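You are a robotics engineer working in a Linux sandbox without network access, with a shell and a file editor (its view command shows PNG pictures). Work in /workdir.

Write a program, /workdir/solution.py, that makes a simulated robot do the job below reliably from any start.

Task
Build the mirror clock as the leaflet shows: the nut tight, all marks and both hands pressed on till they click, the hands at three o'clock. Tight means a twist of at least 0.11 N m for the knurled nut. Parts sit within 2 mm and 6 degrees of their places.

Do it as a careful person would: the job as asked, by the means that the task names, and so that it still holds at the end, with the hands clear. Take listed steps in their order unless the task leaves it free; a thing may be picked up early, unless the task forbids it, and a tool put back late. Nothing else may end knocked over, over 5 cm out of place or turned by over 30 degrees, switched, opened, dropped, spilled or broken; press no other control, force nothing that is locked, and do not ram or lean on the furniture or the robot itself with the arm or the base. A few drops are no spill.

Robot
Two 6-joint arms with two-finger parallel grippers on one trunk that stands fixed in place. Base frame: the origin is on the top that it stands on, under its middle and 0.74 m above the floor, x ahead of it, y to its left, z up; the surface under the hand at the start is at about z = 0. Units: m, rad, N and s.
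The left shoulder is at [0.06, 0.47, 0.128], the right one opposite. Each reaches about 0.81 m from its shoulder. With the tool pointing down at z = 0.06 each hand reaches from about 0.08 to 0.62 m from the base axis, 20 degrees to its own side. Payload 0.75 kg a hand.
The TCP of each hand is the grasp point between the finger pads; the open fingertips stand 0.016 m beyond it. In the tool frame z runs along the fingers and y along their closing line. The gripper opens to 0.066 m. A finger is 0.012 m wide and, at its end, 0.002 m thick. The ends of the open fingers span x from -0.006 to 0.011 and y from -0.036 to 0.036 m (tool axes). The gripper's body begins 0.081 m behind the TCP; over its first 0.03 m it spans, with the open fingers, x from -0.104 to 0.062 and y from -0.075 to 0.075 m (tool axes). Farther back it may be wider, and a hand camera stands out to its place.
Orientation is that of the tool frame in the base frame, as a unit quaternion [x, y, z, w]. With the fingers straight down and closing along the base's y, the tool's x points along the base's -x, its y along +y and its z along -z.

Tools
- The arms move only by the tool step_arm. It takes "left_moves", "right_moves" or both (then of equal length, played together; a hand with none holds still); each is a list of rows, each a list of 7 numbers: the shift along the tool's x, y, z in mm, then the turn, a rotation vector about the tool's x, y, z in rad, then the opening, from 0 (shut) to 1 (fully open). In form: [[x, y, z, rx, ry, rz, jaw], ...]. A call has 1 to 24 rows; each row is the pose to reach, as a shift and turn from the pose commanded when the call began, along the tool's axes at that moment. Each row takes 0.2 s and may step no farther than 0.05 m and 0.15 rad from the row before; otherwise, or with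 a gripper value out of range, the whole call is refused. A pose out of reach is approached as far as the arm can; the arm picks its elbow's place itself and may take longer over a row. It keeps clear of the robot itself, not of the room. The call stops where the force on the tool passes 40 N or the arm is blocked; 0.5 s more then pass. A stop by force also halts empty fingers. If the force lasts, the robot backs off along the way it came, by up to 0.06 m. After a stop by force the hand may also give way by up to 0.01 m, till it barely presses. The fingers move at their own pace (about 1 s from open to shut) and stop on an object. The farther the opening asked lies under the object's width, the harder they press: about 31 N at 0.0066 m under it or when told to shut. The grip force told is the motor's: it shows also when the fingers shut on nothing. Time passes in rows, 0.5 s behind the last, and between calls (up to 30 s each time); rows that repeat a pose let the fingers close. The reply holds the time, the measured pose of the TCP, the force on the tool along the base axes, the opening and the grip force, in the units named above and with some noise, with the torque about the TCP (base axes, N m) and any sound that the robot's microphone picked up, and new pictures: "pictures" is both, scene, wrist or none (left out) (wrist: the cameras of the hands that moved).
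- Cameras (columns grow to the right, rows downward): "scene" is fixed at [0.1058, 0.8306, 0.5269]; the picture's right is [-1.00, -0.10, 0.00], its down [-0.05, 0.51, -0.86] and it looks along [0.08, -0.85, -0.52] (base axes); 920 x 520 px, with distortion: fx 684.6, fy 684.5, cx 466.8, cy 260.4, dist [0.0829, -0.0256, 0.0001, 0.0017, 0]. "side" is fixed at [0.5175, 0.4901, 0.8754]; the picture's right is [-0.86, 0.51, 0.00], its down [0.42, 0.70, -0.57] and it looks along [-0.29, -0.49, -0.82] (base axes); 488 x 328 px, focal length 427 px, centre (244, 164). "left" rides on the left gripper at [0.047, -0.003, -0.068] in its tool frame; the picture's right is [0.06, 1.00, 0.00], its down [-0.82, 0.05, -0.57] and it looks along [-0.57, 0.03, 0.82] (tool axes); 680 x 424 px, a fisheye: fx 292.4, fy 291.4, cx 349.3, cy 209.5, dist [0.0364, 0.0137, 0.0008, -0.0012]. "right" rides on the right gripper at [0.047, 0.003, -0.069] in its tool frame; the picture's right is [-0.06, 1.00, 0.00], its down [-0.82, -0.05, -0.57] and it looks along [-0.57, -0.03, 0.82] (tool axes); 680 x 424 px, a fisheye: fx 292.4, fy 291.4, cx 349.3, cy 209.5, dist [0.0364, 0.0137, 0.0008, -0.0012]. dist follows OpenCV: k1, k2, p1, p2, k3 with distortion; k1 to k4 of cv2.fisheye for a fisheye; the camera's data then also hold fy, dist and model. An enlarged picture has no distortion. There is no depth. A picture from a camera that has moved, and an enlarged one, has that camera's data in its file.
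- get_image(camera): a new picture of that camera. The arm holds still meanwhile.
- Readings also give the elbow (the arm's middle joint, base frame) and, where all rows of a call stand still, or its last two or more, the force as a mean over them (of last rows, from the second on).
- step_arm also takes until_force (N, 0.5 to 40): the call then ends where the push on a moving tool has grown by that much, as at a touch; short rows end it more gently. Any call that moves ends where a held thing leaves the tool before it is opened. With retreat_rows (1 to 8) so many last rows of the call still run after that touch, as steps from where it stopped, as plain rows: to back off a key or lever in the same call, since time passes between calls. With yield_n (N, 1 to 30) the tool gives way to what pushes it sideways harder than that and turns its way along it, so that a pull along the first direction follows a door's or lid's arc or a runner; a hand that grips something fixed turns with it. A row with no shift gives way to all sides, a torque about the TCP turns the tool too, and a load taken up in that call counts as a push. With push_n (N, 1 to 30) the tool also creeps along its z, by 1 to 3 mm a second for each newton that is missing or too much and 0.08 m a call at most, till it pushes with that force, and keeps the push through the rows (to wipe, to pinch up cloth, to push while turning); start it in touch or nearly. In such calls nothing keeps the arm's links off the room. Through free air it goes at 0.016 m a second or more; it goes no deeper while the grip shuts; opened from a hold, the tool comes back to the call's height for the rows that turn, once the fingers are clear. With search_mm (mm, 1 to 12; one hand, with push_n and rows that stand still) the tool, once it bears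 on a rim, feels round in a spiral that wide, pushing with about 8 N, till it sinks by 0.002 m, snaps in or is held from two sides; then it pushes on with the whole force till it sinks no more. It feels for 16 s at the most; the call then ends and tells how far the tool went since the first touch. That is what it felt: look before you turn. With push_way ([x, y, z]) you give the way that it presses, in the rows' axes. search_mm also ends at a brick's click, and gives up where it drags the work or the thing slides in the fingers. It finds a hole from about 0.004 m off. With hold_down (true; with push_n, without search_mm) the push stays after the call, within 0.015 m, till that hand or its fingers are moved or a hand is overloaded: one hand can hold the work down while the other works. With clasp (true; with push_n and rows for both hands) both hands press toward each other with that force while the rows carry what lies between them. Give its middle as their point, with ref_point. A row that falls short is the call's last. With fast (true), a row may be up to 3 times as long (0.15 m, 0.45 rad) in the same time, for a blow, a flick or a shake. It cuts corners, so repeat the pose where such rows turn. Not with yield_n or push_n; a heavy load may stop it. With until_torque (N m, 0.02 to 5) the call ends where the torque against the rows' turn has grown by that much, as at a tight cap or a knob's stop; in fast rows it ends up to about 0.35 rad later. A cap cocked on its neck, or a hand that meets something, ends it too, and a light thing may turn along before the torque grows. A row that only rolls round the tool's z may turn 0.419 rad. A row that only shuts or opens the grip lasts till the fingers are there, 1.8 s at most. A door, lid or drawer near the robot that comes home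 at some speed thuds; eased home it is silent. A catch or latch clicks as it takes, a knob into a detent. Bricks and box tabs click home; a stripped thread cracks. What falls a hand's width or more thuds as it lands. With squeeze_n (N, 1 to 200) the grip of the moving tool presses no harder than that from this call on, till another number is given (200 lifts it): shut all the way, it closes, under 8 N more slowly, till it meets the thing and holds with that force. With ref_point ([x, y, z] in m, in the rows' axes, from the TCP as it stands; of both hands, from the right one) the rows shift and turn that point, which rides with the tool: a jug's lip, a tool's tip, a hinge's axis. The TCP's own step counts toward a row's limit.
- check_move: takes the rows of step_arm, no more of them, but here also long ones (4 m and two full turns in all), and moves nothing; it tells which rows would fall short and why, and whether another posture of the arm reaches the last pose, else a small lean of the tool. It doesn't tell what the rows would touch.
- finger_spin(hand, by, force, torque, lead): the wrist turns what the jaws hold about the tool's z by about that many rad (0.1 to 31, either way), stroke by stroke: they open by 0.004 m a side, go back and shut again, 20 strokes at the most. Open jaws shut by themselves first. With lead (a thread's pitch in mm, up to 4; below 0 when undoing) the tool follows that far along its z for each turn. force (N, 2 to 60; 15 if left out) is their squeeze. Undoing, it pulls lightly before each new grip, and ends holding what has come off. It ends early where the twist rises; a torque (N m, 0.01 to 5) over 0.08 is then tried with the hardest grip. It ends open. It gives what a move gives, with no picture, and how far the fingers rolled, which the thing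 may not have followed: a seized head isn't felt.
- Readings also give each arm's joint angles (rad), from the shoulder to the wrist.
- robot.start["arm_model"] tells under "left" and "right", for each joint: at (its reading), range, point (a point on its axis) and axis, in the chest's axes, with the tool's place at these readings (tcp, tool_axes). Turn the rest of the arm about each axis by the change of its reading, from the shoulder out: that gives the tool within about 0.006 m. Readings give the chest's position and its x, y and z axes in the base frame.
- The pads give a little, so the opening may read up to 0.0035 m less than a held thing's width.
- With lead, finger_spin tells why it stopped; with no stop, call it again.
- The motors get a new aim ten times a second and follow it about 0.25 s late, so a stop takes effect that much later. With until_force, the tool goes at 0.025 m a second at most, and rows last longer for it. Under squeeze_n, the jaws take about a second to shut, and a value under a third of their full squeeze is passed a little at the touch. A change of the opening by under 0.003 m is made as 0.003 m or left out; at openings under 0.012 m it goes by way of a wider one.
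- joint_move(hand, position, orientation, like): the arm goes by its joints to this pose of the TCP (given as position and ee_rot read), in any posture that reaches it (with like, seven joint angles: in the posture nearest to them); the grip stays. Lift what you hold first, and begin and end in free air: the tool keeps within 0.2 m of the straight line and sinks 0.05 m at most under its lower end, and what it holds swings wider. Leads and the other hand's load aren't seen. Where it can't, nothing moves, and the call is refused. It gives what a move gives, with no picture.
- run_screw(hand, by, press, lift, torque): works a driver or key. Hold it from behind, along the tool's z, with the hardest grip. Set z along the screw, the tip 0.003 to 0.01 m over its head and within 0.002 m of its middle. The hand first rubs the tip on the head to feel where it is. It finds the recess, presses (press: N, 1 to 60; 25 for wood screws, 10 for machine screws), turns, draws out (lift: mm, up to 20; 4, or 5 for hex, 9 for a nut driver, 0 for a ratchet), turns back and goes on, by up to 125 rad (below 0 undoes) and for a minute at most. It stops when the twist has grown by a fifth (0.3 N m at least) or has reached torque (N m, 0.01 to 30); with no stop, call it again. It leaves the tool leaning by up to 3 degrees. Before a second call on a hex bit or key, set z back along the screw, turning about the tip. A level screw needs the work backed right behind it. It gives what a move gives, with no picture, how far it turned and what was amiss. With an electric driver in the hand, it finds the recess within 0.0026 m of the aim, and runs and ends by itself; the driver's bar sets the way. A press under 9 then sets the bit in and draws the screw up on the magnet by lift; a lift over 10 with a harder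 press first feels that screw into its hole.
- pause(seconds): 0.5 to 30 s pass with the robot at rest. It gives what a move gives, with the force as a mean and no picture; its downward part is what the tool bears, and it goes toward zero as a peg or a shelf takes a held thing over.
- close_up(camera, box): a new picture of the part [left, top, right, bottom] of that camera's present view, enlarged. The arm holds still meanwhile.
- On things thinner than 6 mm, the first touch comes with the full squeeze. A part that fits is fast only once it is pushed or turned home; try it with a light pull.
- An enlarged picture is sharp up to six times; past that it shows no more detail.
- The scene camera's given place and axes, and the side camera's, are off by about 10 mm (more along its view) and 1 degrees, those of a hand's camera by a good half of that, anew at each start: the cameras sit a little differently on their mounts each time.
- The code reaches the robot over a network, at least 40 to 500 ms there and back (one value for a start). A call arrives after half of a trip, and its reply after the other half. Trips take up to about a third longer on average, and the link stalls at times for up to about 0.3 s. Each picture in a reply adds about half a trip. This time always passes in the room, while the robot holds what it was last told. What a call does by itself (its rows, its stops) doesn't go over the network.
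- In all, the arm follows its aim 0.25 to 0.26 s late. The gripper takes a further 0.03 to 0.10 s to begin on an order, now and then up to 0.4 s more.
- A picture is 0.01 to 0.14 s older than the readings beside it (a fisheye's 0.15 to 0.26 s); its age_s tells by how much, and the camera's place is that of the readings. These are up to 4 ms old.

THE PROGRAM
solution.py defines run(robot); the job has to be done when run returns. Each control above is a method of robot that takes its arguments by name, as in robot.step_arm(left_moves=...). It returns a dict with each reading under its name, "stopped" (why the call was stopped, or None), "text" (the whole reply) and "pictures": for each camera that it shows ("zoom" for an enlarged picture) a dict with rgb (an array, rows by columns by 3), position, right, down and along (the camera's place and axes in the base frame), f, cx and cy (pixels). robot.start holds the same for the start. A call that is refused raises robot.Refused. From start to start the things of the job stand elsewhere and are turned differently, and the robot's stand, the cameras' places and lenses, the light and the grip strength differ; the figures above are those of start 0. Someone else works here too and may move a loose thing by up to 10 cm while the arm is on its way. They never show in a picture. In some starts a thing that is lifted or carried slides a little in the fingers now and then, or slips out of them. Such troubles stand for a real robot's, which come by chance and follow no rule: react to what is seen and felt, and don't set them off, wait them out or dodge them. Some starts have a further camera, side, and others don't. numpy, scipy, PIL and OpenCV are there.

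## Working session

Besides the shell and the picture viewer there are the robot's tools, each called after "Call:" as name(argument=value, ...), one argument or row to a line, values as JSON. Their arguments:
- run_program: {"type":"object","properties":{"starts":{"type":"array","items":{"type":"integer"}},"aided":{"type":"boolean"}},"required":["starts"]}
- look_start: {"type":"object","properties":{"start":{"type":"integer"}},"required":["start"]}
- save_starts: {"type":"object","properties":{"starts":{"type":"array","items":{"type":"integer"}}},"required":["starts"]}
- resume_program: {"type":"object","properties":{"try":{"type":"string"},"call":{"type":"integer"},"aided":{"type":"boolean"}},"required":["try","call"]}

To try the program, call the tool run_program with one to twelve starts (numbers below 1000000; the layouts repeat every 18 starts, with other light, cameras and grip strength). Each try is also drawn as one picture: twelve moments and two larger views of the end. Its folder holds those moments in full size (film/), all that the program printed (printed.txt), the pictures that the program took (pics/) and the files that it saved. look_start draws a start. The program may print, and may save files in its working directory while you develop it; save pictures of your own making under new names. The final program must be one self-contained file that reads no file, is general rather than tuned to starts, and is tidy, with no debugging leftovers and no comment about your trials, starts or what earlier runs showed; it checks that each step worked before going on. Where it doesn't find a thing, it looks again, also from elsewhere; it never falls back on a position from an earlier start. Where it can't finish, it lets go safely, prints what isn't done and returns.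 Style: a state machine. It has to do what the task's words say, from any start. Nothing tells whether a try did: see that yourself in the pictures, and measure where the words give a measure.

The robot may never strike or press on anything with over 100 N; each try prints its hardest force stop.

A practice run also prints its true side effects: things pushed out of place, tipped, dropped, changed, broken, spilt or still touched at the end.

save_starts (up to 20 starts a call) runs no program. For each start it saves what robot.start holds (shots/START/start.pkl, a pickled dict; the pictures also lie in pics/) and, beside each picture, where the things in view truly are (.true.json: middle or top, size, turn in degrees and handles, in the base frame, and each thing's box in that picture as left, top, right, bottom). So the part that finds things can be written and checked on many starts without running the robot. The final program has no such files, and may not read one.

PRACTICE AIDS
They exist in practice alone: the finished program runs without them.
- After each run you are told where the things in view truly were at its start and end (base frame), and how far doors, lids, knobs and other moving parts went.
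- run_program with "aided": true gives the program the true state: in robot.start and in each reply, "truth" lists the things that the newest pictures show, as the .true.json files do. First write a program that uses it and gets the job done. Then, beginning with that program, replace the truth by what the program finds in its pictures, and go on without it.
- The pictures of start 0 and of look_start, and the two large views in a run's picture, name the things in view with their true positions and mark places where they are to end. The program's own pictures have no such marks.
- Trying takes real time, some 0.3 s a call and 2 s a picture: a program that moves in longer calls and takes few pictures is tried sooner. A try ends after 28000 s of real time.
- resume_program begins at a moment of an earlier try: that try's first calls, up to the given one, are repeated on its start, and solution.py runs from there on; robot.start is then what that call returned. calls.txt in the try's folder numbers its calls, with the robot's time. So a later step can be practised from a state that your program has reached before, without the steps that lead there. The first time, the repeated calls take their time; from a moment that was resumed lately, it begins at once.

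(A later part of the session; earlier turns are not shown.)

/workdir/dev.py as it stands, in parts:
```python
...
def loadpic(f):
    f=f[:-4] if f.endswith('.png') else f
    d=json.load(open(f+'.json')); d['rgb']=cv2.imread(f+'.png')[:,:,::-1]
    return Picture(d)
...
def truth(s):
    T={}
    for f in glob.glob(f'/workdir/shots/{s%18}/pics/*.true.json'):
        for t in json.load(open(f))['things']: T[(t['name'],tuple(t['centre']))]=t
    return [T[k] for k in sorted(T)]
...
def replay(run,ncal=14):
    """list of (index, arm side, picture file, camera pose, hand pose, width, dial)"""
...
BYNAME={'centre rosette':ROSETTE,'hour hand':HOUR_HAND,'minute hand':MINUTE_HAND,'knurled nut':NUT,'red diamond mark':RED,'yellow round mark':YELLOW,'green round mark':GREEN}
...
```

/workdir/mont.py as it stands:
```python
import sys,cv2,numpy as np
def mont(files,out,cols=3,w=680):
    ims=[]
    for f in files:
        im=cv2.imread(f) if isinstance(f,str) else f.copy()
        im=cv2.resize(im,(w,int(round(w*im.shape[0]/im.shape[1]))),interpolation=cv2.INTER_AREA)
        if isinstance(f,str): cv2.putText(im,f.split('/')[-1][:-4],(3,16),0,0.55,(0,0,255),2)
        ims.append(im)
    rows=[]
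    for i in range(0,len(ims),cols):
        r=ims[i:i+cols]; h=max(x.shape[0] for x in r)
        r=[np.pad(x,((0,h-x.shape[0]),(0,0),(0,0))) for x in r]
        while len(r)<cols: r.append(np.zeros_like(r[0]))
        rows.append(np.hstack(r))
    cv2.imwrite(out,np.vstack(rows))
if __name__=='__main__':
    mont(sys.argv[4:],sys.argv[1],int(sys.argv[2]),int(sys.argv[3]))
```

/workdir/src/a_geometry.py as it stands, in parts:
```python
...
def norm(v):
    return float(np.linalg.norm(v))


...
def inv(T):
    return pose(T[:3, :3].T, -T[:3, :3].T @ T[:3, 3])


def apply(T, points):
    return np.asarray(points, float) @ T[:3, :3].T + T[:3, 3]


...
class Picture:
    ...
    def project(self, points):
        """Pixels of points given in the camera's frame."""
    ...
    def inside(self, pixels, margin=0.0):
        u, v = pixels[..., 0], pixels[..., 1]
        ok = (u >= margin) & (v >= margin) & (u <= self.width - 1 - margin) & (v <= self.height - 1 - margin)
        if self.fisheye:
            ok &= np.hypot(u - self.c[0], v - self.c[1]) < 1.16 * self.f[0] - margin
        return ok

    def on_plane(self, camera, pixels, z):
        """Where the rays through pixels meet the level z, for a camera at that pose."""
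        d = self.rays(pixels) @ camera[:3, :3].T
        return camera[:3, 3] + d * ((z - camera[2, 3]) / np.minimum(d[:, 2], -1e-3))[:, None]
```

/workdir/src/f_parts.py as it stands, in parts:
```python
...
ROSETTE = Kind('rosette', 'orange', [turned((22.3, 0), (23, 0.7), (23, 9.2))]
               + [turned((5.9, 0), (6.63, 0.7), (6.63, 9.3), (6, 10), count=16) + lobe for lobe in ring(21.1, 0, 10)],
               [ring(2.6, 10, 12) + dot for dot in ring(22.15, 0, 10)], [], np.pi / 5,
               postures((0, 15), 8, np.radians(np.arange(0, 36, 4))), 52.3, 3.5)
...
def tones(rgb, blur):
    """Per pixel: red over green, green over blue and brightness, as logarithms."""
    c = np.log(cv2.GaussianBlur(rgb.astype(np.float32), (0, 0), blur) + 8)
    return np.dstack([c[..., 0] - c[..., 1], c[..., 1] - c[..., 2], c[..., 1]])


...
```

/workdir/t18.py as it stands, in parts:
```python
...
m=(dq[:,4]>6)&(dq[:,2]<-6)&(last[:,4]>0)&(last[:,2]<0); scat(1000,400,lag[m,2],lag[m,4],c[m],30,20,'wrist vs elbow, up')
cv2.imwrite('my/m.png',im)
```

```bash
cd /workdir && cat src/f_parts.py
```

```text
# ---------------------------------------------------------------- the parts and how they look
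# Part frame: origin in the middle of the underside (of a hand's hub), z up, x along a hand's blade or to a lobe.

MAT_Z = 0.008


def turned(*levels, count=32, phase=0.0):
    """The corners of a solid of revolution, given as (radius, height) levels."""
    return np.concatenate([ring(radius, z, count, phase) for radius, z in levels])


def blade(half_outline):
    return np.array([(x, side * y, z) for x, y in half_outline for side in (-1, 1) for z in (0.8, 2.8)])


def postures(tilts, ways, turns):
    """Orientations to try: each tilt toward each of several ways, with each turn about the part's own axis."""
    return np.array([rot_z(way) @ rot_y(np.radians(tilt)) @ rot_z(turn - way)
                     for tilt in tilts
                     for way in (np.arange(ways) * 2 * np.pi / ways if tilt % 180 else [0])
                     for turn in (np.add(turns, way) if tilt == 90 else turns)])


class Kind:
    """A kind of part, sizes in millimetres: convex solids, inlays of another colour on top, and rims seen on top."""

    def __init__(self, name, colour, solids, inlays, rims, symmetry, orientations, width, tips):
        self.name, self.colour, self.orientations = name, colour, orientations
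        self.solids, self.inlays, self.rims = ([0.001 * np.asarray(x) for x in group] for group in (solids, inlays, rims))
        self.corners = np.concatenate(self.solids)
        self.height = self.corners[:, 2].max()
        self.middle = np.array([0, 0, self.height / 2])
        self.centre = (self.corners.min(0) + self.corners.max(0)) / 2
        self.radius = np.linalg.norm(self.corners - self.centre, axis=1).max()
        self.symmetry = symmetry  # the turn that leaves it the same, or 0 if it is round
        self.width = 0.001 * width  # between the fingers, which close along its y
        self.tips = 0.001 * tips  # how high above its underside the fingertips take it
        self.is_mark, self.is_hand = name.endswith('mark'), name.endswith('hand')


def round_mark(colour):
    return Kind(colour + ' mark', colour, [turned((10.4, 0), (11, 0.6), (11, 15.1), (10.1, 16))], [ring(4.6, 16, 32)], [],
                0, postures((0, 20, 40, 90, 180), 18, [0]), 22, 8)


def clock_hand(name, colour, hub, stem, leaf, rims):
    return Kind(name, colour, [turned((7, 0), (8, 1), *hub), blade(stem), blade(leaf)], [], rims,
                2 * np.pi, postures([0], 1, np.radians(np.arange(0, 360, 3))), 16.5, 3.5)


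YELLOW, GREEN = round_mark('yellow'), round_mark('green')
RED = Kind('red mark', 'red', [turned((13.3, 0), (14.15, 0.6), (14.15, 15.4), (13.3, 16), count=4, phase=np.pi / 4)],
           [ring(5.65, 16, 4, np.pi / 4)], [], np.pi / 2,
           postures((0, 20, 40, 90, 180), 18, np.radians(np.arange(0, 90, 10))), 20, 8)
ROSETTE = Kind('rosette', 'orange', [turned((22.3, 0), (23, 0.7), (23, 9.2))]
               + [turned((5.9, 0), (6.63, 0.7), (6.63, 9.3), (6, 10), count=16) + lobe for lobe in ring(21.1, 0, 10)],
               [ring(2.6, 10, 12) + dot for dot in ring(22.15, 0, 10)], [], np.pi / 5,
               postures((0, 15), 8, np.radians(np.arange(0, 36, 4))), 52.3, 3.5)
NUT = Kind('nut', 'yellow', [turned((11.8, 0), (12.6, 0.8), (12.6, 8), (11.6, 9))], [],
           [ring(5.15, 9, 32), ring(11.6, 9, 32)], 0, postures((0, 20, 40, 90), 12, [0]), 25, 3.5)
HOUR_HAND = clock_hand('hour hand', 'white', [(8, 9.7), (7.7, 10)], [(6, 3), (32.7, 1.93)],
                       [(31.7, 1.93), (37, 4.4), (42.9, 6.5), (48.7, 5.75), (56, 0.5)], [ring(2.55, 10, 24)])
MINUTE_HAND = clock_hand('minute hand', 'yellow', [(8.05, 10), (7.5, 10.5), (5, 12), (1.5, 13)], [(6, 3.1), (57.8, 1.87)],
                         [(56.8, 1.87), (61.9, 3.33), (67.5, 4.62), (73, 3.9), (80, 0.5)], [])
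KINDS = [RED, YELLOW, GREEN, ROSETTE, NUT, HOUR_HAND, MINUTE_HAND]


def tones(rgb, blur):
    """Per pixel: red over green, green over blue and brightness, as logarithms."""
    c = np.log(cv2.GaussianBlur(rgb.astype(np.float32), (0, 0), blur) + 8)
    return np.dstack([c[..., 0] - c[..., 1], c[..., 1] - c[..., 2], c[..., 1]])


def colour_masks(picture):
    """For each colour of part, the pixels that have it."""
    red, yellow, light = np.moveaxis(tones(picture.rgb, 0.6 if picture.fisheye else 1.5), -1, 0)
    wood = (red > -0.05) & (red < 0.42) & (yellow > 0.08) & (yellow < 0.62) & (light > 4)
    red_0, yellow_0, light_0 = ([np.median(x[wood]) for x in (red, yellow, light)] if wood.mean() > 0.05 else (0.2, 0.3, 4.9))
    warm = red - red_0
    return {'red': (warm > 0.42) & (yellow < 0.42 * red) & (light > 2.7),
            'orange': (warm > 0.25) & (yellow > 0.35 * red) & (yellow < 1.7 * red),
            'green': (warm < -0.3) & (yellow > 0.02) & (light > 3.2),
            'yellow': (yellow > yellow_0 + 0.27) & (yellow > 1.5 * red) & (red > -0.12) & (light > 3.3),
            'white': (yellow + red < 0.45 * (yellow_0 + red_0) - 0.02) & (yellow + red > -0.22) & (light > light_0 - 0.15)}


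class Blob:
    """A patch of one colour, measured on the level `z` of the base frame."""

    def __init__(self, colour, contour, picture, camera, z):
        self.colour, self.contour, self.z = colour, contour, z
        flat = picture.on_plane(camera, contour, z)[:, :2].astype(np.float32)
        (x, y), sides, _ = cv2.minAreaRect(flat)
        self.place = np.array([x, y, z])
        self.area, self.length, self.width = cv2.contourArea(flat), max(sides), min(sides)
        self.whole = bool(picture.inside(contour, 3).all())

    def kinds(self):
        """The kinds of part that it may be."""
        def fits(kind):
            if kind.is_hand:
                return 0.75 < self.length / np.ptp(kind.corners[:, 0]) < 1.35 and self.width < 0.034 and self.area > 250e-6
            if kind is ROSETTE:
                return 0.04 < self.length < 0.085 and self.area > 500e-6
            return 0.017 < self.length < 0.05 and self.width > 0.011 and self.area > 150e-6
        return [kind for kind in KINDS if kind.colour == self.colour and fits(kind)]


def find_blobs(picture, camera, z):
    blobs = []
    size = 3 if picture.fisheye else 9
    for colour, mask in colour_masks(picture).items():
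        mask = cv2.morphologyEx(mask.astype(np.uint8), cv2.MORPH_CLOSE, np.ones((size, size), np.uint8))
        if not picture.fisheye:
            mask = cv2.morphologyEx(mask, cv2.MORPH_OPEN, np.ones((5, 5), np.uint8))
        for contour in cv2.findContours(mask, cv2.RETR_EXTERNAL, cv2.CHAIN_APPROX_NONE)[0]:
            if cv2.contourArea(contour) > 4 * size * size:
                blobs.append(Blob(colour, contour[:, 0].astype(float), picture, camera, z))
    return blobs


def guess_poses(kind, blob, picture, camera, count):
    """The poses, in the camera's frame, whose outline best matches a blob's; no two are alike."""
    rays = picture.rays(blob.contour)
    aim = turn_between(UP, rays.mean(0))
    rays = rays @ aim
    ways = ring(1, 0, 36)[:, :2]
    seen = (rays[:, :2] / rays[:, 2:] @ ways.T).max(0)
    distance = norm(blob.place - camera[:3, 3])
    orientations = camera[:3, :3].T @ kind.orientations
    corners = (kind.corners - kind.centre) @ np.swapaxes(aim.T @ orientations, 1, 2)
    reach = (corners[..., :2] / (distance + corners[..., 2:]) @ ways.T).max(1)
    basis = np.concatenate([reach[..., None], np.broadcast_to(ways, (len(reach), 36, 2))], -1)
    solution = np.linalg.pinv(basis) @ seen
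    miss = distance * np.std(np.einsum('kij,kj->ki', basis, solution) - seen, axis=1)
    places = np.c_[solution[:, 1:], np.ones(len(miss))] @ aim.T * (distance / solution[:, :1]) - orientations @ kind.centre
    poses = []
    for k in np.argsort(miss + 0.001 * np.abs(solution[:, 0] - 1)):
        if all(T[:3, 2] @ orientations[k, :, 2] < 0.85 or (kind.is_hand and T[:3, 0] @ orientations[k, :, 0] < 0)
               for T in poses):
            poses.append(pose(orientations[k], places[k]))
            if len(poses) == count:
                break
    return poses


def behind_fingers(points, eye, width):
    """Which points of the hand frame the fingers hide from the eye."""
    p = points[:, None] + np.linspace(0.01, 0.5, 50)[:, None] * (eye - points)[:, None]
    x, y, z = p[..., 0], np.abs(p[..., 1]) - width / 2, p[..., 2]
    return ((z > -0.001) & (y > 0.0012) & (y < 0.003 + 0.5 * z) & (x > -0.0066 - 0.3 * z) & (x < 0.0062 + 0.2 * z)).any(1)


class Fitter:
    """Fits parts to the edges of one close picture. Poses are in the camera's frame."""

    def __init__(self, picture, mount, width):
        self.picture, self.mount, self.width = picture, mount, width
        self.tones = tones(picture.rgb, 1.0)
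        bins = np.clip((self.tones - [-1.6, -1.6, 2.0]) / [0.1, 0.1, 0.25], 0, [35, 43, 15]).astype(int)
        self.bins = np.ravel_multi_index(np.moveaxis(bins, -1, 0), (36, 44, 16))

    def pixels(self, T, points):
        return self.picture.project(apply(T, points))

    def faces_camera(self, kind, T):
        return T[:3, 2] @ unit(apply(T, 2 * kind.middle)) < -0.25

    def scale(self, kind, T):
        """Pixels per metre at the part."""
        return self.picture.f[0] / apply(T, kind.middle)[2]

    def likeness(self, kind, T):
        """How much each pixel is coloured like the part rather than like what is round it, from 0 to 1."""
        body, inlay = np.zeros((2, *self.bins.shape), np.uint8)
        for solid in kind.solids:
            cv2.fillConvexPoly(body, cv2.convexHull(np.round(self.pixels(T, solid)).astype(np.int32)), 1)
        for curve in (kind.inlays if self.faces_camera(kind, T) else []):
            cv2.fillPoly(inlay, [np.round(self.pixels(T, curve)).astype(np.int32)], 1)
        body[inlay > 0] = 0
        gap = 0.0006 * self.scale(kind, T)
        inside = cv2.distanceTransform(body, cv2.DIST_L2, 3) > gap
        outside = cv2.distanceTransform(1 - body, cv2.DIST_L2, 3)
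        shares = []
        for region in (inside, (outside > gap) & (outside < 10 * gap)):
            counts = np.bincount(self.bins[region], minlength=36 * 44 * 16).reshape(36, 44, 16) / max(region.sum(), 1)
            shares.append(gaussian_filter(counts, (0.6, 0.6, 0.8)).ravel() + 1e-6)
        return (shares[0] / (shares[0] + shares[1])).astype(np.float32)[self.bins]

    def outline(self, kind, T):
        """Visible points of the part's edges, their normals away from its colour, and whether the colour changes there."""
        curves = []
        for solid in kind.solids:
            pixels = self.pixels(T, solid).astype(np.float32)
            order = cv2.convexHull(pixels, returnPoints=False)[:, 0]
            curves.append((solid[order], pixels[order], 1))
        hulls = [pixels for _, pixels, _ in curves]
        if self.faces_camera(kind, T):
            curves += [(curve, self.pixels(T, curve), -1) for curve in kind.inlays]
            curves += [(curve, self.pixels(T, curve), 0) for curve in kind.rims]
        spacing = 0.0009 * self.scale(kind, T)
        result = []
        for points, pixels, sense in curves:
            sides = np.roll(pixels, -1, 0) - pixels
            ends = np.r_[0, np.cumsum(np.linalg.norm(sides, axis=1))]
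            along = np.interp(np.arange(spacing / 2, ends[-1], spacing), ends, np.arange(len(ends)))
            k, share = along.astype(int) % len(points), along[:, None] % 1
            here = pixels[k] + share * sides[k]
            normals = unit(sides[k])[:, ::-1] * [1, -1]
            normals *= (sense or 1) * np.sign(((here - pixels.mean(0)) * normals).sum(1))[:, None]
            free = np.array([sense < 1 or all(hull is pixels or cv2.pointPolygonTest(hull, tuple(map(float, u)), True) < -2
                                              for hull in hulls) for u in here], bool)
            spots = points[k] + share * (np.roll(points, -1, 0) - points)[k]
            result.append(np.c_[spots, normals, np.full(len(k), abs(sense))][free])
        result = np.concatenate(result)
        shown = self.picture.inside(self.pixels(T, result[:, :3]), 4)
        shown &= ~behind_fingers(apply(self.mount @ T, result[:, :3]), self.mount[:3, 3], self.width)
        return result[shown, :3], result[shown, 3:5], result[shown, 5] > 0

    def edges(self, likeness, pixels, normals, coloured, reach):
        """For each point, how far along its normal the best edge lies, and how strong that edge is."""
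        steps = np.arange(-int(reach) - 3, int(reach) + 4)
        line = pixels[:, None] + steps[:, None] * normals[:, None]

        def change(values):
            return values[:, :-4] + values[:, 1:-3] - values[:, 3:-1] - values[:, 4:]
        contrast = np.linalg.norm(change(sample(self.tones, line)) * [1, 1, 0.7], axis=-1) / 2
        contrast = contrast / (contrast + 0.2)
        fall = change(sample(likeness, line)) / 2
        strength = np.where(coloured[:, None], contrast * np.clip(0.3 + fall, 0.05, 1), 0.7 * contrast)
        k = 1 + np.argmax((strength * np.exp(-0.4 * (steps[2:-2] / reach) ** 2))[:, 1:-1], 1)
        before, best, after = (strength[np.arange(len(k)), k + d] for d in (-1, 0, 1))
        return steps[2:-2][k] + np.clip(0.5 * (before - after) / np.minimum(before + after - 2 * best, -1e-6), -1, 1), best

    def refine(self, kind, T, leash, reaches=(0.002, 0.0012, 0.0007, 0.0004)):
        """The part's pose near T, and the share of its edges that the picture bears out."""
        for reach in reaches:
            points, normals, coloured = self.outline(kind, T)
            if len(points) < 20:
                return T, 0.0
            scale, pixels = self.scale(kind, T), self.pixels(T, points)
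            shift, strength = self.edges(self.likeness(kind, T), pixels, normals, coloured, max(3.0, reach * scale))
            seen, weight = pixels + shift[:, None] * normals, np.minimum(strength / 0.3, 1) / (0.25 * reach * scale)

            def moved(x):
                return T @ pose(p=kind.middle) @ twist(x * SMALL) @ pose(p=-kind.middle)
            x = fit(lambda x: ((self.pixels(moved(x), points) - seen) * normals).sum(1) * weight,
                    lambda x: np.r_[leash(moved(x)), x / 20], np.zeros(6), 2)[0]
            T = moved(x)
        miss = ((self.pixels(T, points) - seen) * normals).sum(1) / scale
        return T, float(np.mean(np.minimum(strength / 0.25, 1) * np.exp(-0.5 * (miss / 0.00022) ** 2)))
```

```bash
cd /workdir && cat dev.py devrobot.py xbase.py e5.py bx.sh t20.py e4.py; ls runs; ls runs/010_start11/pics | head -50
```

```text
import sys,glob,json,pickle,os
import numpy as np, cv2
from scipy.optimize import least_squares
from scipy.spatial import cKDTree
np.set_printoptions(precision=4,suppress=True,linewidth=170)
for _f in sorted(glob.glob('/workdir/src/[a-y]_*.py')): exec(compile(open(_f).read(),_f,'exec'))
from mont import mont
def loadpic(f):
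    f=f[:-4] if f.endswith('.png') else f
    d=json.load(open(f+'.json')); d['rgb']=cv2.imread(f+'.png')[:,:,::-1]
    return Picture(d)
def rectify(pic,cam,z,cx,cy,half=0.125,res=0.00025):
    n=int(2*half/res); g=(np.arange(n)-(n-1)/2)*res
    P=np.stack(np.broadcast_arrays(cx-g[:,None],cy-g[None,:],z),-1)
    uv=pic.project(apply(inv(cam),P)).astype(np.float32)
    return cv2.remap(pic.rgb,uv[...,0],uv[...,1],cv2.INTER_CUBIC)
def truth(s):
    T={}
    for f in glob.glob(f'/workdir/shots/{s%18}/pics/*.true.json'):
        for t in json.load(open(f))['things']: T[(t['name'],tuple(t['centre']))]=t
    return [T[k] for k in sorted(T)]
def calls(run):
    out=[]; f=open(f'/workdir/runs/{run}/calls.pkl','rb')
    pics=sorted(x for x in glob.glob(f'/workdir/runs/{run}/pics/*.png') if not os.path.basename(x).startswith('000_'))
    pics.sort(key=lambda x:int(os.path.basename(x).split('_')[0]))
    k=0
    while True:
        try: c=pickle.load(f)
        except EOFError: break
        if c[0]!='start':
            for n in c[2]['pictures']:
                if k<len(pics): c[2]['pictures'][n]['file']=pics[k]
                k+=1
        out.append(c)
    return out
def picof(r):
    d=dict(list(r['pictures'].values())[0]); d['rgb']=cv2.imread(d['file'])[:,:,::-1]; return Picture(d)
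def readpose(r,side): return pose(Rotation.from_quat(r[side+'_ee_rot']).as_matrix(),r[side+'_position'])
class Stub: pass
def withrgb(r):
    for d in r['pictures'].values():
        if 'file' in d and 'rgb' not in d: d['rgb']=cv2.imread(d['file'])[:,:,::-1]
    return r
def replay(run,ncal=14):
    """list of (index, arm side, picture file, camera pose, hand pose, width, dial)"""
    cache=f'/workdir/my/replay_{run}.pkl'
    if os.path.exists(cache): return pickle.load(open(cache,'rb'))
    C=calls(run); r=Stub(); r.start=C[0][2]
    for s in('left','right'): r.start['pictures'][s]['file']=f'/workdir/runs/{run}/pics/000_{s}.png'
    withrgb(r.start); arms={s:Arm(r,s) for s in('left','right')}; cal=Calibration(list(arms.values()))
    def see(a):
        p=a.picture; cam=a.camera(p); f=fit_dial(p,inv(cam)@cal.dial) if cal.views[a] else None
        if f is None:
            D=spot_dial(p,cam)
            if D is None: return
            if cal.dial is None: cal.begin(pose(rot_z(yaw_of(D)),[*D[:2,3],DIAL_Z]))
            f=fit_dial(p,inv(cam)@D)
        if f is not None: cal.add(a,p,f[0],f[1])
    for a in arms.values(): a.seen_mount,a.mount_spread=fit_mount(a.picture,a.nominal_mount(),a.width); a.mount=a.seen_mount
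    for a in arms.values(): see(a)
    out=[]
    for i,(n,kw,rep) in enumerate(C[1:],1):
        if 'left_position' in rep:
            if rep['pictures']: withrgb(rep)
            for a in arms.values():
                a.take(rep)
                if a.picture is not None and i<ncal: see(a)
        for k,d in rep['pictures'].items():
            side=kw.get('camera',k)
            if side in arms:
                a=arms[side]; p=Picture(dict(d,rgb=np.zeros((2,2,3),np.uint8))); d.pop('rgb',None)
                out.append(dict(i=i,side=side,file=d['file'],cam=a.camera(p),hand=a.hand,width=a.width,dial=cal.dial,zoom=k=='zoom',mount=a.mount))
    pickle.dump(out,open(cache,'wb')); return out
def grid(im,half,res,step=0.005):
    im=im.copy(); n=im.shape[0]
    for k in range(-int(half/step),int(half/step)+1):
        u=int(round((n-1)/2+k*step/res)); c=(255,0,255) if k==0 else (0,255,255)
        for v in range(0,n,6): im[v,min(u,n-1)]=c; im[min(u,n-1),v]=c
    return im
def drawfit(F,kind,T,label='',size=420):
    im=np.ascontiguousarray(F.picture.rgb[:,:,::-1]); P,N,c=F.outline(kind,T)
    for u in F.pixels(T,P): cv2.circle(im,tuple(np.round(u*8).astype(int)),12,(255,0,255),-1,cv2.LINE_AA,3)
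    cv2.putText(im,label,(5,30),0,0.9,(0,0,0),5); cv2.putText(im,label,(5,30),0,0.9,(255,255,255),2)
    return im
def locate(F,cam,kinds,place,n=4):
    best=None
    for b in sorted(find_blobs(F.picture,cam,place[2]),key=lambda b:norm(b.place-place)):
        ks=[k for k in b.kinds() if k in kinds]
        for k in ks:
            for T in guess_poses(k,b,F.picture,cam,n):
                T,s=F.refine(k,T,lambda T:np.zeros(0))
                if best is None or s>best[2]: best=(k,T,s)
        if ks: break
    return best
BYNAME={'centre rosette':ROSETTE,'hour hand':HOUR_HAND,'minute hand':MINUTE_HAND,'knurled nut':NUT,'red diamond mark':RED,'yellow round mark':YELLOW,'green round mark':GREEN}
def joints(run):
    """per step_arm call and side: (i, side, t, commanded q rows, measured q, force, kw)"""
    C=calls(run); r=Stub(); r.start=C[0][2]; ch={s:Chain(r.start,s) for s in('left','right')}
    cmd={s:readpose(r.start,s) for s in ch}; qc={s:np.array(r.start[s+'_joint angles'])[JOINTS] for s in ch}; out=[]
    for i,(n,kw,rep) in enumerate(C[1:],1):
        if 'left_position' not in rep: continue
        for s in ch:
            q=np.array(rep[s+'_joint angles'])[JOINTS]; rows=[]
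            if n=='step_arm' and s+'_moves' in kw:
                base=cmd[s]
                for row in kw[s+'_moves']:
                    cmd[s]=base@twist(np.array(row[:6])*[.001,.001,.001,1,1,1]); x=ch[s].solve(cmd[s]@HAND,qc[s])
                    if x is not None: qc[s]=x
                    rows.append(qc[s])
                if rep['stopped']: cmd[s]=readpose(rep,s); qc[s]=q
            elif n=='joint_move' and kw['hand']==s:
                cmd[s]=pose(Rotation.from_quat(kw['orientation']).as_matrix(),kw['position']); qc[s]=ch[s].solve(cmd[s]@HAND,q); rows=[qc[s]]
            elif kw.get('hand')==s: cmd[s]=readpose(rep,s); qc[s]=q; continue
            else: continue
            out.append(dict(i=i,side=s,t=rep['time_s'],rows=np.array(rows),qc=qc[s],q=q,qf=ch[s].solve(readpose(rep,s)@HAND,q),F=np.array(rep[s+'_ft_force']),M=np.array(rep[s+'_torque']),stopped=rep['stopped'],p=np.array(rep[s+'_position']),w=rep[s+'_width'],chain=ch[s]))
    return out


# ---- development wrapper (not part of the final program)
import pickle as _pk, time as _tm, traceback as _tb
np.set_printoptions(precision=4,suppress=True,linewidth=200)
_LOG=open('log.txt','w',buffering=1)
def say(*a):
    print(*[np.round(x,4) if isinstance(x,(np.ndarray,float)) else x for x in a],file=_LOG)
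def mm(x): return np.round(np.asarray(x)*1000,1)
class Recorder:
    def __init__(s,robot):
        s._r=robot; s.start=robot.start; s.Refused=robot.Refused; s._f=open('calls.pkl','wb'); s.n=0; s.npic=0; s.truth=robot.start.get('truth'); s.t=0
        _pk.dump(('start',{},s._strip(robot.start)),s._f)
    def _strip(s,r):
        r=dict(r); r['pictures']={k:{a:b for a,b in v.items() if a!='rgb'} for k,v in r.get('pictures',{}).items()}
        return r
    def __getattr__(s,name):
        def call(**kw):
            s.n+=1
            r=getattr(s._r,name)(**kw)
            s.last=r; s.npic+=len(r.get('pictures',{}))
            if r.get('truth'): s.truth=r['truth']
            _pk.dump((name,kw,s._strip(r)),s._f); s._f.flush()
            side=kw.get('hand') or ('left' if 'left_moves' in kw else 'right' if 'right_moves' in kw else None)
            if side and 'time_s' in r:
                s.t=r['time_s']
                extra=[l for l in r['text'].split('\n') if l and not l.startswith(('left_','right_','chest','time_s')) and 'joints allow' not in l and not l.startswith(('stops so far','stopped'))]
                opts={k:v for k,v in kw.items() if not k.endswith('_moves') and k not in('hand','pictures','position','orientation')}
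                say(f"  [{s.n} {name[:5]} {side[0]} t{r['time_s']:.0f} n{len(kw.get(side+'_moves',[]))}"+(f" pic{s.npic}" if r.get('pictures') else '')+']',opts or '',mm(r[side+'_position']),'F',r[side+'_ft_force'],'w',r[side+'_width'],r[side+'_gripper_force'],(r['stopped'] or '')[:70],extra or '')
            elif r.get('pictures'): say(f"  [{s.n} {name} pic{s.npic}]")
            return r
        return call
def guarded(f):
    def run(robot):
        try: f(Recorder(robot))
        except Exception: say(_tb.format_exc()); print(_tb.format_exc()[-600:])
    return run

def flat(x,y,z,yaw): return pose(rot_z(yaw),[x,y,z])
def lifted(T,h): return pose(p=[0,0,h])@T
class X:
    def __init__(s,robot):
        s.robot=robot; s.arms=[Arm(robot,n) for n in('left','right')]; s.cal=Calibration(s.arms); s.L,s.R=s.arms
        for a in s.arms:
            a.seen_mount,a.mount_spread=fit_mount(a.picture,a.nominal_mount(),a.width); a.mount=a.seen_mount
        for a in s.arms: s.see(a,a.picture)
    def see(s,a,p):
        cam=a.camera(p); f=None
        if len(s.cal.views[a])>=1: f=fit_dial(p,inv(cam)@s.cal.dial)
        if f is None and p.fisheye:
            D=spot_dial(p,cam)
            if D is None: return None
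            if s.cal.dial is None: s.cal.begin(pose(rot_z(yaw_of(D)),[*D[:2,3],DIAL_Z]))
            f=fit_dial(p,inv(cam)@D)
        if f is None: say('no dial'); return None
        e=untwist(inv(s.cal.dial)@cam@f[0]); s.cal.add(a,p,f[0],f[1])
        say('dial pred',mm(e),'n',f[2],'dial',mm(s.cal.dial[:3,3]),round(yaw_of(s.cal.dial),3),mm(a.errors))
        return s.cal.dial@inv(f[0])
    def sync(s,a,T):
        q=a.posture(T); c=a.chain.forward(q-a.lag(q,np.zeros(6))); t=c@inv(HAND)
        a.take(s.robot.joint_move(hand=a.side,position=t[:3,3].tolist(),orientation=Rotation.from_matrix(t[:3,:3]).as_quat().tolist())); a.command=c
    def park(s,a):
        p=[0.27,a.sign*0.36,0.17]; a.go(flat(*p,a.chain.bearing(p)),via=[lifted(a.hand,max(0,0.12-a.hand[2,3]))])
    def calibrate(s,a):
        for k,(back,side,h,head,lean) in enumerate([(0.06,0,0.14,0,0),(0.05,0.04,0.12,-1.1,0),(0.14,0,0.12,0,-0.35),(0.05,-0.04,0.12,1.1,0)]):
            D=s.cal.dial[:3,3]; b=a.chain.bearing(D); r=min(a.chain.span(D)-back,0.51)
            p=a.chain.shoulder+rot_z(b)@[r,side,0]; T=flat(p[0],p[1],h,b+head)@pose(rot_y(lean))
            if k==0: s.sync(a,a.hand)
            a.go(T,look=True); s.see(a,a.picture)
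    def zoom(s,a,point,half):
        p=a.picture or Picture(s.robot.get_image(camera=a.side)['pictures'][a.side]); c=apply(inv(a.camera(p)),point); u=p.project(c); r=min(half*p.f[0]/norm(c),210); u=np.clip(u,r+1,[679-r,423-r])
        return Picture(s.robot.close_up(camera=a.side,box=[int(u[0]-r),int(u[1]-r),int(u[0]+r),int(u[1]+r)])['pictures']['zoom'])
def photo(x,a):
    a.picture=Picture(x.robot.get_image(camera=a.side)['pictures'][a.side]); return a.picture
def refit(x,a,kind,Tw,half):
    p=x.zoom(a,apply(Tw,kind.middle if kind.symmetry<4 else [0.025,0,0.003]),half); cam=a.camera(p); F=Fitter(p,a.mount,a.width)
    T0=inv(cam)@Tw
    best=max((F.refine(kind,T,lambda T:np.r_[(cam@T)[:2,2]-Tw[:2,2]]/0.03,reaches=(0.004,0.002,0.0012,0.0007,0.0004)) for T in [T0]),key=lambda r:r[1])
    return cam@best[0],best[1]
def seek(x,a,kind,c):
    p=x.zoom(a,c,0.055 if kind.symmetry>4 else 0.04); cam=a.camera(p); F=Fitter(p,a.mount,a.width); best=None
    for b in sorted(find_blobs(p,cam,c[2]),key=lambda b:norm(b.place-c)):
        if kind in b.kinds():
            for T in guess_poses(kind,b,p,cam,4):
                W=cam@T
                if tilt_of(W)>0.1: W=pose(turn_between(W[:3,2],UP)@W[:3,:3],W[:3,3])
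                T,s=F.refine(kind,inv(cam)@W,lambda T:np.r_[(cam@T)[:2,2]/0.005,((cam@T)[2,3]-0.008)/0.001])
                if best is None or s>best[1]: best=(cam@T,s)
            break
    return best
def tr(x,name): return [{k:v for k,v in t.items() if k not in('box','size','name')} for t in x.robot.truth if name in t['name']]
def dialnow(x,a):
    p=photo(x,a); cam=a.camera(p); f=fit_dial(p,inv(cam)@x.cal.dial)
    if f is None: say('no dial'); return x.cal.dial
    D=cam@f[0]; say('dial',mm(D[:3,3]),'tilt',mm(D[:2,2]),'yaw',round(yaw_of(D),4),f[2]); return D
def carry(x,a,kind,name,t,grip_z,turn,opening,top):
    c=np.array(t['centre']); say('=====',t)
    a.go(flat(*c,a.chain.bearing(c))@pose(p=[-0.012,0,0.05]),opening=0.066,via=[lifted(a.hand,max(0,0.12-a.hand[2,3]))],look=True,squeeze_n=200)
    W,s=seek(x,a,kind,c); say('seen',mm(W[:3,3]),np.degrees(yaw_of(W)),s)
    D=x.cal.dial; sym=kind.symmetry or 0.01; best=None
    goal_yaw=yaw_of(D)+(-np.pi/2 if kind is HOUR_HAND else 0)
    for k in range(int(round(2*np.pi/sym)) if kind is not NUT else 1):
      for flip in (0,np.pi):
        yaw=yaw_of(W)+turn+k*sym+flip if kind is not NUT else a.chain.bearing(c)
        G=flat(*W[:2,3],W[2,3]+grip_z,yaw)
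        if kind is NUT: G=G@pose(p=[-0.003,0,0])
        for j in range(int(round(2*np.pi/sym)) if kind is not NUT else 1):
            Y=goal_yaw+turn+j*sym+flip if kind is not NUT else a.chain.bearing(D[:3,3])
            cost=wrap(yaw-a.chain.bearing(c))**2+wrap(Y-a.chain.bearing(D[:3,3]))**2
            if best is None or cost<best[0]: best=cost,G,Y
    _,G,Y=best
    a.go(lifted(G,0.012),opening=opening,via=[lifted(G,0.04)]); a.settle(lifted(G,0.008),0.001); a.correct(a.miss(G),True); a.settle(G,0.001,0.001); say('grasp miss',mm(a.miss(G)))
    a.play([a.command],opening=0); held=inv(a.hand)@W; held[1,3]=0
    H=flat(*D[:2,3],D[2,3]+top+grip_z+0.008,Y)@pose(p=[-held[0,3],0,0])
    a.go(H,via=[lifted(G,0.03),lifted(G,0.09),lifted(H,0.02)]); a.settle(H)
    D=dialnow(x,a); W,s=refit(x,a,kind,a.hand@held,0.05 if kind is not NUT else 0.025); say('held',mm(untwist(held)),'->',mm(untwist(inv(a.hand)@W)),s); held=inv(a.hand)@W
    P=flat(*D[:3,3],goal_yaw+(wrap(yaw_of(W)-goal_yaw)-wrap(yaw_of(W)-goal_yaw,sym) if kind is not NUT else yaw_of(W)-goal_yaw))
    H=P@inv(held)
    return H,held,D

def wiggle(a,r=0.0015):
    q=a.chain.solve(a.command,a.q); P=[]
    for k in range(10):
        d=np.zeros(6); s=(r/0.2+0.003)*min(1,(k+1)/2)*(k<9); d[3]=s*np.cos(k*0.9); d[4]=s*np.sin(k*0.9); P.append(a.chain.forward(q+d))
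    a.play(P)
def lower(x,a,H,z0,z1):
    a.settle(lifted(H,z0),0.0009,0.002); say('start hand-goal',mm(-a.miss(H)))
    a.go(lifted(H,z1),shift=0.005); say('end hand-goal',mm(-a.miss(H)))
def push(x,a,H,forces):
    for f in forces:
        a.bear(H,f); say('f',f,'hand-goal',mm(-a.miss(H)))
        if 'snap' in a.text or 'click' in a.text: return True
def shot(x,a,D):
    photo(x,a); x.zoom(a,D[:3,3]+[0,0,0.02],0.035)
def roll(a,to,**kw):
    q=a.chain.solve(a.command,a.q); n=int(abs(to-q[5])/0.4)+1
    a.play([a.chain.forward(np.r_[q[:5],v]) for v in np.linspace(q[5],to,n+1)[1:]],**kw)
def tors(x): return x.robot.last['right_torque']
@guarded
def run(robot):
    T0=robot.start['truth']; x=X(robot)
    x.park(x.L); x.calibrate(x.R); x.park(x.R); x.calibrate(x.L)
    by={t['name']:t for t in T0}
    a=x.L; H,held,D=carry(x,a,ROSETTE,'rosette',by['centre rosette'],0.003,0,0.066,0.038)
    lower(x,a,H,0.042,0.002); push(x,a,H,(3,)); a.bear(H,0); a.play([a.command],opening=0.062); a.go(lifted(H,0.05),look=True); say(tr(x,'rosette')); x.park(a)
    a=x.R; H,held,D=carry(x,a,NUT,'nut',by['knurled nut'],0.004,0,0.045,0.038)
    lower(x,a,H,0.042,0.015); push(x,a,H,(3,)); sg=a.chain.axes[5,2]
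    limit=0.14
    for k in range(9):
        roll(a,-sg*2.7,until_torque=limit); say('stroke',k,'q5',a.q[5],'hand-goal',mm(-a.miss(H)),tors(x)); stop=a.stopped
        if stop: a.command=a.read
        z=a.hand[2,3]-D[2,3]
        a.play([a.command],opening=0.035,look=True); say(tr(x,'nut')[0],tr(x,'rosette'))
        if stop:
            a.go(lifted(a.hand,0.05)); x.sync(a,a.hand); D=dialnow(x,a); shot(x,a,D); limit+=0.06
            if limit>0.33: break
        roll(a,sg*2.7)
        H2=flat(*D[:2,3],D[2,3]+max(z,0.0145),yaw_of(a.hand))@pose(p=[-0.003,0,0])
        if stop: a.go(lifted(H2,0.003),shift=0.01)
        a.settle(H2,0.0012,0.0015); a.play([a.command],opening=0); a.bear(H2,4); say('regrip',mm(-a.miss(H2)),tors(x))
    a.play([a.command],opening=0.04); a.go(lifted(a.hand,0.04)); x.park(a)
    for a,kind,name,z1 in ((x.L,HOUR_HAND,'hour hand',0.032),(x.R,MINUTE_HAND,'minute hand',0.036)):
        H,held,D=carry(x,a,kind,name,by[name],0.003,0,0.04,0.038)
        lower(x,a,H,0.041,z1); push(x,a,H,(3,)); shot(x,a,D)
        for k in range(2): wiggle(a); say('wiggle',mm(-a.miss(H))); push(x,a,H,(4,))
        ok=push(x,a,H,(7,10,13)); a.bear(H,0); a.play([a.command],opening=0.032); h=-a.miss(H)[2]
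        a.go(lifted(H,h+0.015),look=True); shot(x,a,D); say(tr(x,name))
        if not ok:
            a.play([a.command],opening=0.007); a.settle(lifted(H,h+0.013)); a.correct(a.miss(lifted(H,h+0.009)),False); push(x,a,H,(3,8,13,18,22,26,30))
            a.go(lifted(H,h+0.02)); a.play([a.command],opening=0.05,look=True); shot(x,a,D); say(tr(x,name))
        a.go(lifted(H,0.08)); x.park(a)
#!/bin/bash
# experiment build: library + dev wrapper + given files
cd /workdir; cat src/[a-y]_*.py devrobot.py "$@" > solution.py; python3 -m py_compile solution.py
from dev import *
ims=[]
for run in sys.argv[1:]:
    s=int(run.split('start')[1]); T=truth(s)
    for r in replay(run):
        if r['zoom'] or r['hand'][2,3]<0.18 or r['i']<14: continue
        p=loadpic(r['file']); im=p.rgb[:,:,::-1].copy()
        for b in find_blobs(p,r['cam'],0.014):
            ks=b.kinds(); ok=-0.05<b.place[0]<r['dial'][0,3]+0.2 and abs(b.place[1])<0.6
            if ok: cv2.polylines(im,[b.contour.astype(np.int32)],True,(255,0,255) if ks else (255,255,0),1)
            if ks and ok: cv2.putText(im,b.colour[0]+str(len(ks)),tuple(b.contour.max(0).astype(int)),0,0.5,(0,0,0),1)
        ims.append(im)
print(len(ims))
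ims=ims[:6]
cv2.imwrite('my/m.jpg',np.vstack([np.hstack(ims[k:k+3]) for k in range(0,len(ims)-2,3)]))
@guarded
def run(robot):
    T0=robot.start['truth']; x=X(robot)
    x.park(x.L); x.calibrate(x.R); x.park(x.R); x.calibrate(x.L); x.park(x.L)
    for a,hours in ((x.L,(7,11,8,10)),(x.R,(5,1,4,2))):
        for t in T0:
            if 'mark' in t['name'] or t['centre'][1]*a.sign<0: continue
            c=np.array(t['centre']); say('=====',t)
            for head,lean in ((0,0),(1.5,0),(-1.2,-0.5)):
                G=flat(*c,a.chain.bearing(c)+head)@pose(rot_y(lean))@pose(p=[-0.012,0,0.05])
                a.go(G,opening=0.066,via=[lifted(a.hand,max(0,0.11-a.hand[2,3]))],look=True); x.zoom(a,c,0.05 if 'hand' in t['name'] else 0.035)
        c=x.cal.dial[:3,3]+[0,0,0.02]; say('spindle')
        for head,lean in ((0,-0.5),(0.8,-0.2)):
            G=flat(*c,a.chain.bearing(c)+head)@pose(rot_y(lean))@pose(p=[-0.03,0,0.045])
            a.go(G,via=[lifted(a.hand,max(0,0.13-a.hand[2,3]))],look=True); x.see(a,a.picture); x.zoom(a,c,0.03)
        marks=[t for t in T0 if 'round' in t['name'] and t['centre'][1]*a.sign>0.08 and t['tilt']==0]
        for k,(t,hour) in enumerate(zip(marks,hours)):
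            say('=====',t,hour)
            c=np.array(t['centre']); yaw=a.chain.bearing(c); G=flat(*c,yaw)
            a.go(lifted(G,0.008),opening=0.04,via=[lifted(a.hand,max(0,0.1-a.hand[2,3])),lifted(G,0.09),lifted(G,0.03)],squeeze_n=200); a.settle(lifted(G,0.001),0.0015)
            a.play([a.command],opening=0)
            S=x.cal.dial@socket_pose(hour); p=S[:3,3]; H=flat(*p,a.chain.bearing(p))
            a.go(lifted(H,0.02),via=[lifted(G,0.08),lifted(H,0.07),lifted(H,0.03)],look=True); x.see(a,a.picture)
            S=x.cal.dial@socket_pose(hour); p=S[:3,3]; H=flat(*p,a.chain.bearing(p))
            a.settle(lifted(H,0.012),0.0008); a.correct(a.miss(lifted(H,0.007)),False); say('hand-socket',mm(a.miss(H)))
            for f in ((2,) if k==1 else (2,5,8,11,14,17)):
                a.bear(H,f); say('f',f,'hand-socket',mm(-a.miss(H)))
                if -a.miss(H)[2]<0.005: break
            a.bear(H,0); a.play([a.command],opening=0.032,look=True); x.zoom(a,p,0.025)
            say('pull test')
            a.play([a.command],opening=0,squeeze_n=2); a.go(lifted(H,0.025),shift=0.005,look=True); x.zoom(a,p,0.025)
            say([u for u in robot.truth if norm(np.array(u['centre'])-p)<0.035],'socket',mm(S[:3,3]))
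            if a.width>0.015:
                a.settle(lifted(H,0.012),0.0008); a.correct(a.miss(lifted(H,0.007)),False); a.play([a.command],opening=0.032); a.go(lifted(H,0.025))
                a.play([a.command],opening=0.011,squeeze_n=200); a.settle(lifted(H,0.016),0.0008);a.correct(a.miss(lifted(H,0.013)),False)
                for f in (2,5,8,11,14,17,20):
                    a.bear(H,f); say('f',f,'hand-socket',mm(-a.miss(H)))
                a.go(lifted(H,0.03),look=True); x.zoom(a,p,0.025)
        x.park(a)
002_start0
003_start0
004_start0
004_start4
004_start7
005_start0
005_start12
005_start16
005_start5
006_start0
006_start5
007_start0
008_start0
009_start0
009_start12
010_start0
010_start11
010_start12
010_start15
010_start4
010_start5
011_start12
011_start15
000_left.json
000_left.png
000_right.json
000_right.png
000_scene.json
000_scene.png
000_side.json
000_side.png
003_right.json
003_right.png
005_right.json
005_right.png
006_right.json
006_right.png
008_right.json
008_right.png
012_left.json
012_left.png
013_left.json
013_left.png
015_left.json
015_left.png
016_left.json
016_left.png
019_left.json
019_left.png
020_left.json
020_left.png
022_left.json
022_left.png
023_left.json
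023_left.png
024_zoom.json
024_zoom.png
025_left.json
025_left.png
027_zoom.json
027_zoom.png
028_left.json
028_left.png
029_zoom.json
029_zoom.png
030_left.json
030_left.png
032_zoom.json
032_zoom.png
034_right.json
034_right.png
036_right.json
036_right.png
```

View /workdir/start0/pics/000_scene.png

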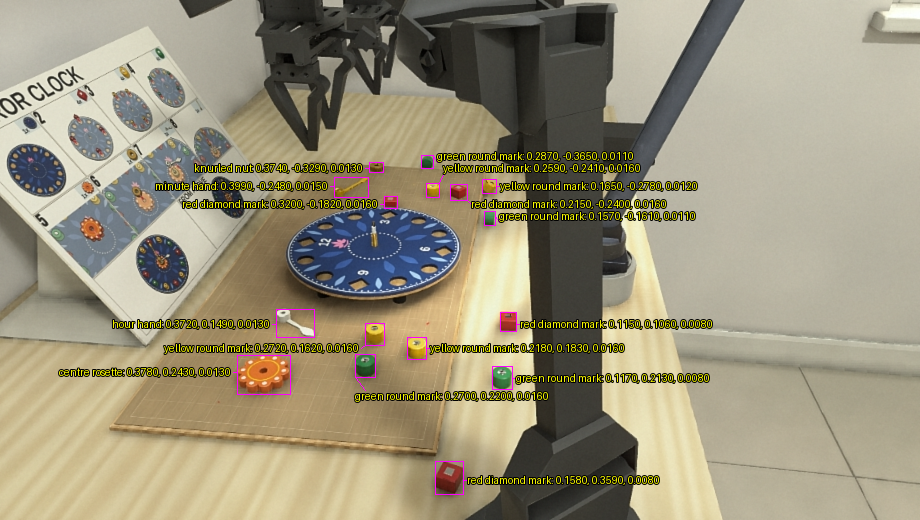

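```bash
cd /workdir && cat > t21.py <<'E'
from dev import *
for s in range(18):
    T=truth(s)
    d=[t for t in T if 'dial' in t['name'] or 'clock' in t['name']]
    out=[]
    for t in T:
        if t['name'] in BYNAME:
            c=np.array(t['centre']); sp=min(norm(c[:2]-[0.06,y]) for y in(0.47,-0.47))
            if t.get('tilt',0)>2 or sp<0.2 or norm(c[:2])<0.15 or sp>0.5 or c[2]>0.02: out.append(f"{t['name'][:8]} {np.round(c*1000).astype(int).tolist()} t{t.get('tilt')} sp{sp:.2f}")
    print(s,sum(t['name'] in BYNAME for t in T),[np.round(x['centre'],3).tolist() for x in d][:1],out)
print(truth(0)[0],truth(0)[5])
print(set(t['name'] for s in range(18) for t in truth(s)))
E
python3 t21.py
```

```text
0 16 [] ['green ro [157, -161, 11] t90 sp0.32', 'green ro [287, -365, 11] t90 sp0.25', 'red diam [158, 359, 8] t0 sp0.15', 'yellow r [165, -278, 12] t29 sp0.22']
1 16 [] ['centre r [285, 342, 11] t13 sp0.26', 'green ro [67, 326, 12] t35 sp0.14']
2 16 [] ['green ro [-7, 322, 8] t0 sp0.16', 'red diam [37, 97, 8] t0 sp0.37', 'yellow r [106, -338, 11] t90 sp0.14', 'yellow r [115, 223, 12] t29 sp0.25']
3 16 [] ['red diam [52, 108, 8] t0 sp0.36', 'yellow r [205, -360, 12] t28 sp0.18']
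4 16 [] ['red diam [57, 71, 8] t0 sp0.40', 'red diam [154, -277, 10] t90 sp0.21', 'red diam [277, 288, 13] t27 sp0.28', 'yellow r [202, -351, 16] t0 sp0.19']
5 16 [] ['centre r [352, 383, 12] t17 sp0.30', 'green ro [166, 358, 12] t29 sp0.15', 'knurled  [320, -308, 9] t25 sp0.31', 'red diam [164, 210, 11] t27 sp0.28', 'yellow r [121, 293, 8] t0 sp0.19']
6 16 [] ['green ro [186, 342, 8] t0 sp0.18', 'yellow r [41, 123, 8] t0 sp0.35', 'yellow r [203, -372, 16] t0 sp0.17']
7 16 [] ['centre r [324, 349, 10] t11 sp0.29', 'red diam [120, -261, 14] t38 sp0.22', 'yellow r [15, 129, 8] t0 sp0.34', 'yellow r [129, -359, 12] t31 sp0.13']
8 16 [] ['green ro [156, 375, 11] t90 sp0.14', 'red diam [163, -151, 12] t32 sp0.34', 'yellow r [165, -303, 12] t28 sp0.20']
9 16 [] ['green ro [195, 421, 8] t0 sp0.14']
10 16 [] ['green ro [136, 291, 16] t0 sp0.19', 'red diam [64, 115, 8] t0 sp0.36', 'yellow r [126, -317, 16] t0 sp0.17']
11 16 [] ['green ro [232, -467, 11] t90 sp0.17', 'knurled  [334, -453, 11] t37 sp0.27', 'red diam [164, 95, 12] t42 sp0.39', 'yellow r [177, -465, 11] t90 sp0.12']
12 16 [] ['green ro [150, 329, 16] t0 sp0.17', 'red diam [78, -273, 16] t0 sp0.20', 'yellow r [127, -332, 16] t0 sp0.15']
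13 16 [] ['red diam [167, -277, 13] t28 sp0.22']
14 16 [] ['green ro [203, 444, 8] t0 sp0.15', 'yellow r [162, -266, 11] t90 sp0.23']
15 16 [] ['green ro [170, 317, 16] t0 sp0.19']
16 16 [] ['red diam [41, 124, 8] t0 sp0.35', 'red diam [185, 351, 10] t90 sp0.17', 'yellow r [145, -291, 16] t0 sp0.20']
17 16 [] ['green ro [165, 325, 16] t0 sp0.18', 'yellow r [137, -319, 16] t0 sp0.17']
{'name': 'centre rosette', 'centre': [0.378, 0.243, 0.013], 'size': [0.052, 0.055, 0.01], 'yaw': -49.0, 'tilt': 0, 'foot_top_z': [0.008, 0.018], 'box': [378, 105, 424, 150]} {'name': 'hour hand', 'centre': [0.372, 0.149, 0.013], 'size': [0.064, 0.017, 0.01], 'yaw': 147.0, 'tilt': 0, 'foot_top_z': [0.008, 0.018], 'box': [305, 96, 339, 142]}
{'green round mark', 'knurled nut', 'hour hand', 'yellow round mark', 'centre rosette', 'red diamond mark', 'minute hand'}
```

```bash
cd /workdir && cat > t22.py <<'E'
from dev import *
# scatter of tones per colour over all fisheye views of run 010 (normalised by wood median)
cols={'red':(0,0,255),'yellow':(0,200,230),'green':(0,160,0),'orange':(0,120,255),'white':(255,0,255),'bg':(90,90,90)}
S=560; panels=[]
for run in ['010_start0','010_start4','010_start5','010_start11','010_start12','010_start15']:
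    s=int(run.split('start')[1]); T=[t for t in truth(s)]; im=np.full((S,S,3),255,np.uint8); meds=[]
    def put(t,c):
        u=((t[:,0]+1.0)/2.8*S).astype(int); v=(S-(t[:,1]+0.6)/2.8*S).astype(int); ok=(u>=0)&(u<S)&(v>=0)&(v<S); im[v[ok],u[ok]]=c
    n=0
    for r in replay(run):
        if r['zoom'] or n>22: continue
        n+=1
        p=loadpic(r['file']); tn=tones(p.rgb,0.6); red,yellow,light=np.moveaxis(tn,-1,0)
        wood=(red>-0.05)&(red<0.42)&(yellow>0.08)&(yellow<0.62)&(light>4); med=np.median(tn[wood],0); meds.append(med)
        uv=np.stack(np.meshgrid(np.arange(0,680,6),np.arange(0,424,6)),-1).reshape(-1,2); P=p.on_plane(r['cam'],uv,0.008)
        far=np.min([np.linalg.norm(P[:,:2]-np.array(t['centre'])[:2],axis=1) for t in T],0)>0.06
        ok=far&(P[:,0]>0)&(P[:,0]<r['dial'][0,3]+0.17)&(abs(P[:,1])<0.55)&p.inside(uv.astype(float),3)
        b=tn[uv[ok,1],uv[ok,0]]; put(b[b[:,2]>3.5],cols['bg'])
        for t in T:
            k=BYNAME[t['name']]; c=np.array(t['centre'])
            if k.is_hand: continue
            u=p.project(apply(inv(r['cam']),c)); rad=0.005*p.f[0]/norm(c-r['cam'][:3,3])*(3 if k is ROSETTE else 1)
            if not p.inside(u,15) or norm(c-r['cam'][:3,3])>0.4: continue
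            m=np.zeros(red.shape,np.uint8); cv2.circle(m,tuple(u.astype(int)),int(rad),1,-1); b=tn[m>0]; b=b[b[:,2]>2.7]
            if len(b): put(b[::max(1,len(b)//40)],cols[k.colour])
    for g in np.arange(-1,2.1,0.5):
        cv2.line(im,(int((g+1)/2.8*S),0),(int((g+1)/2.8*S),S),(220,220,220) if g else (0,0,0),1); v=int(S-(g+0.6)/2.8*S); cv2.line(im,(0,v),(S,v),(220,220,220) if g else (0,0,0),1)
    cv2.putText(im,run,(5,20),0,0.6,(0,0,0),1); panels.append(im); print(run,np.min(meds,0),np.max(meds,0))
cv2.imwrite('my/m.png',np.vstack([np.hstack(panels[:3]),np.hstack(panels[3:])]))
E
python3 t22.py
```

```text
010_start0 [0.0473 0.2151 4.8102] [0.1416 0.2727 5.4054]
010_start4 [0.067  0.1646 4.8012] [0.151  0.2447 5.2479]
010_start5 [0.1218 0.2438 4.8853] [0.1941 0.3283 5.3268]
010_start11 [0.0926 0.1787 4.7159] [0.2487 0.3035 5.2015]
010_start12 [0.098  0.2292 4.949 ] [0.185  0.2962 5.2319]
010_start15 [0.0438 0.1385 4.9243] [0.1126 0.2023 5.2657]
```

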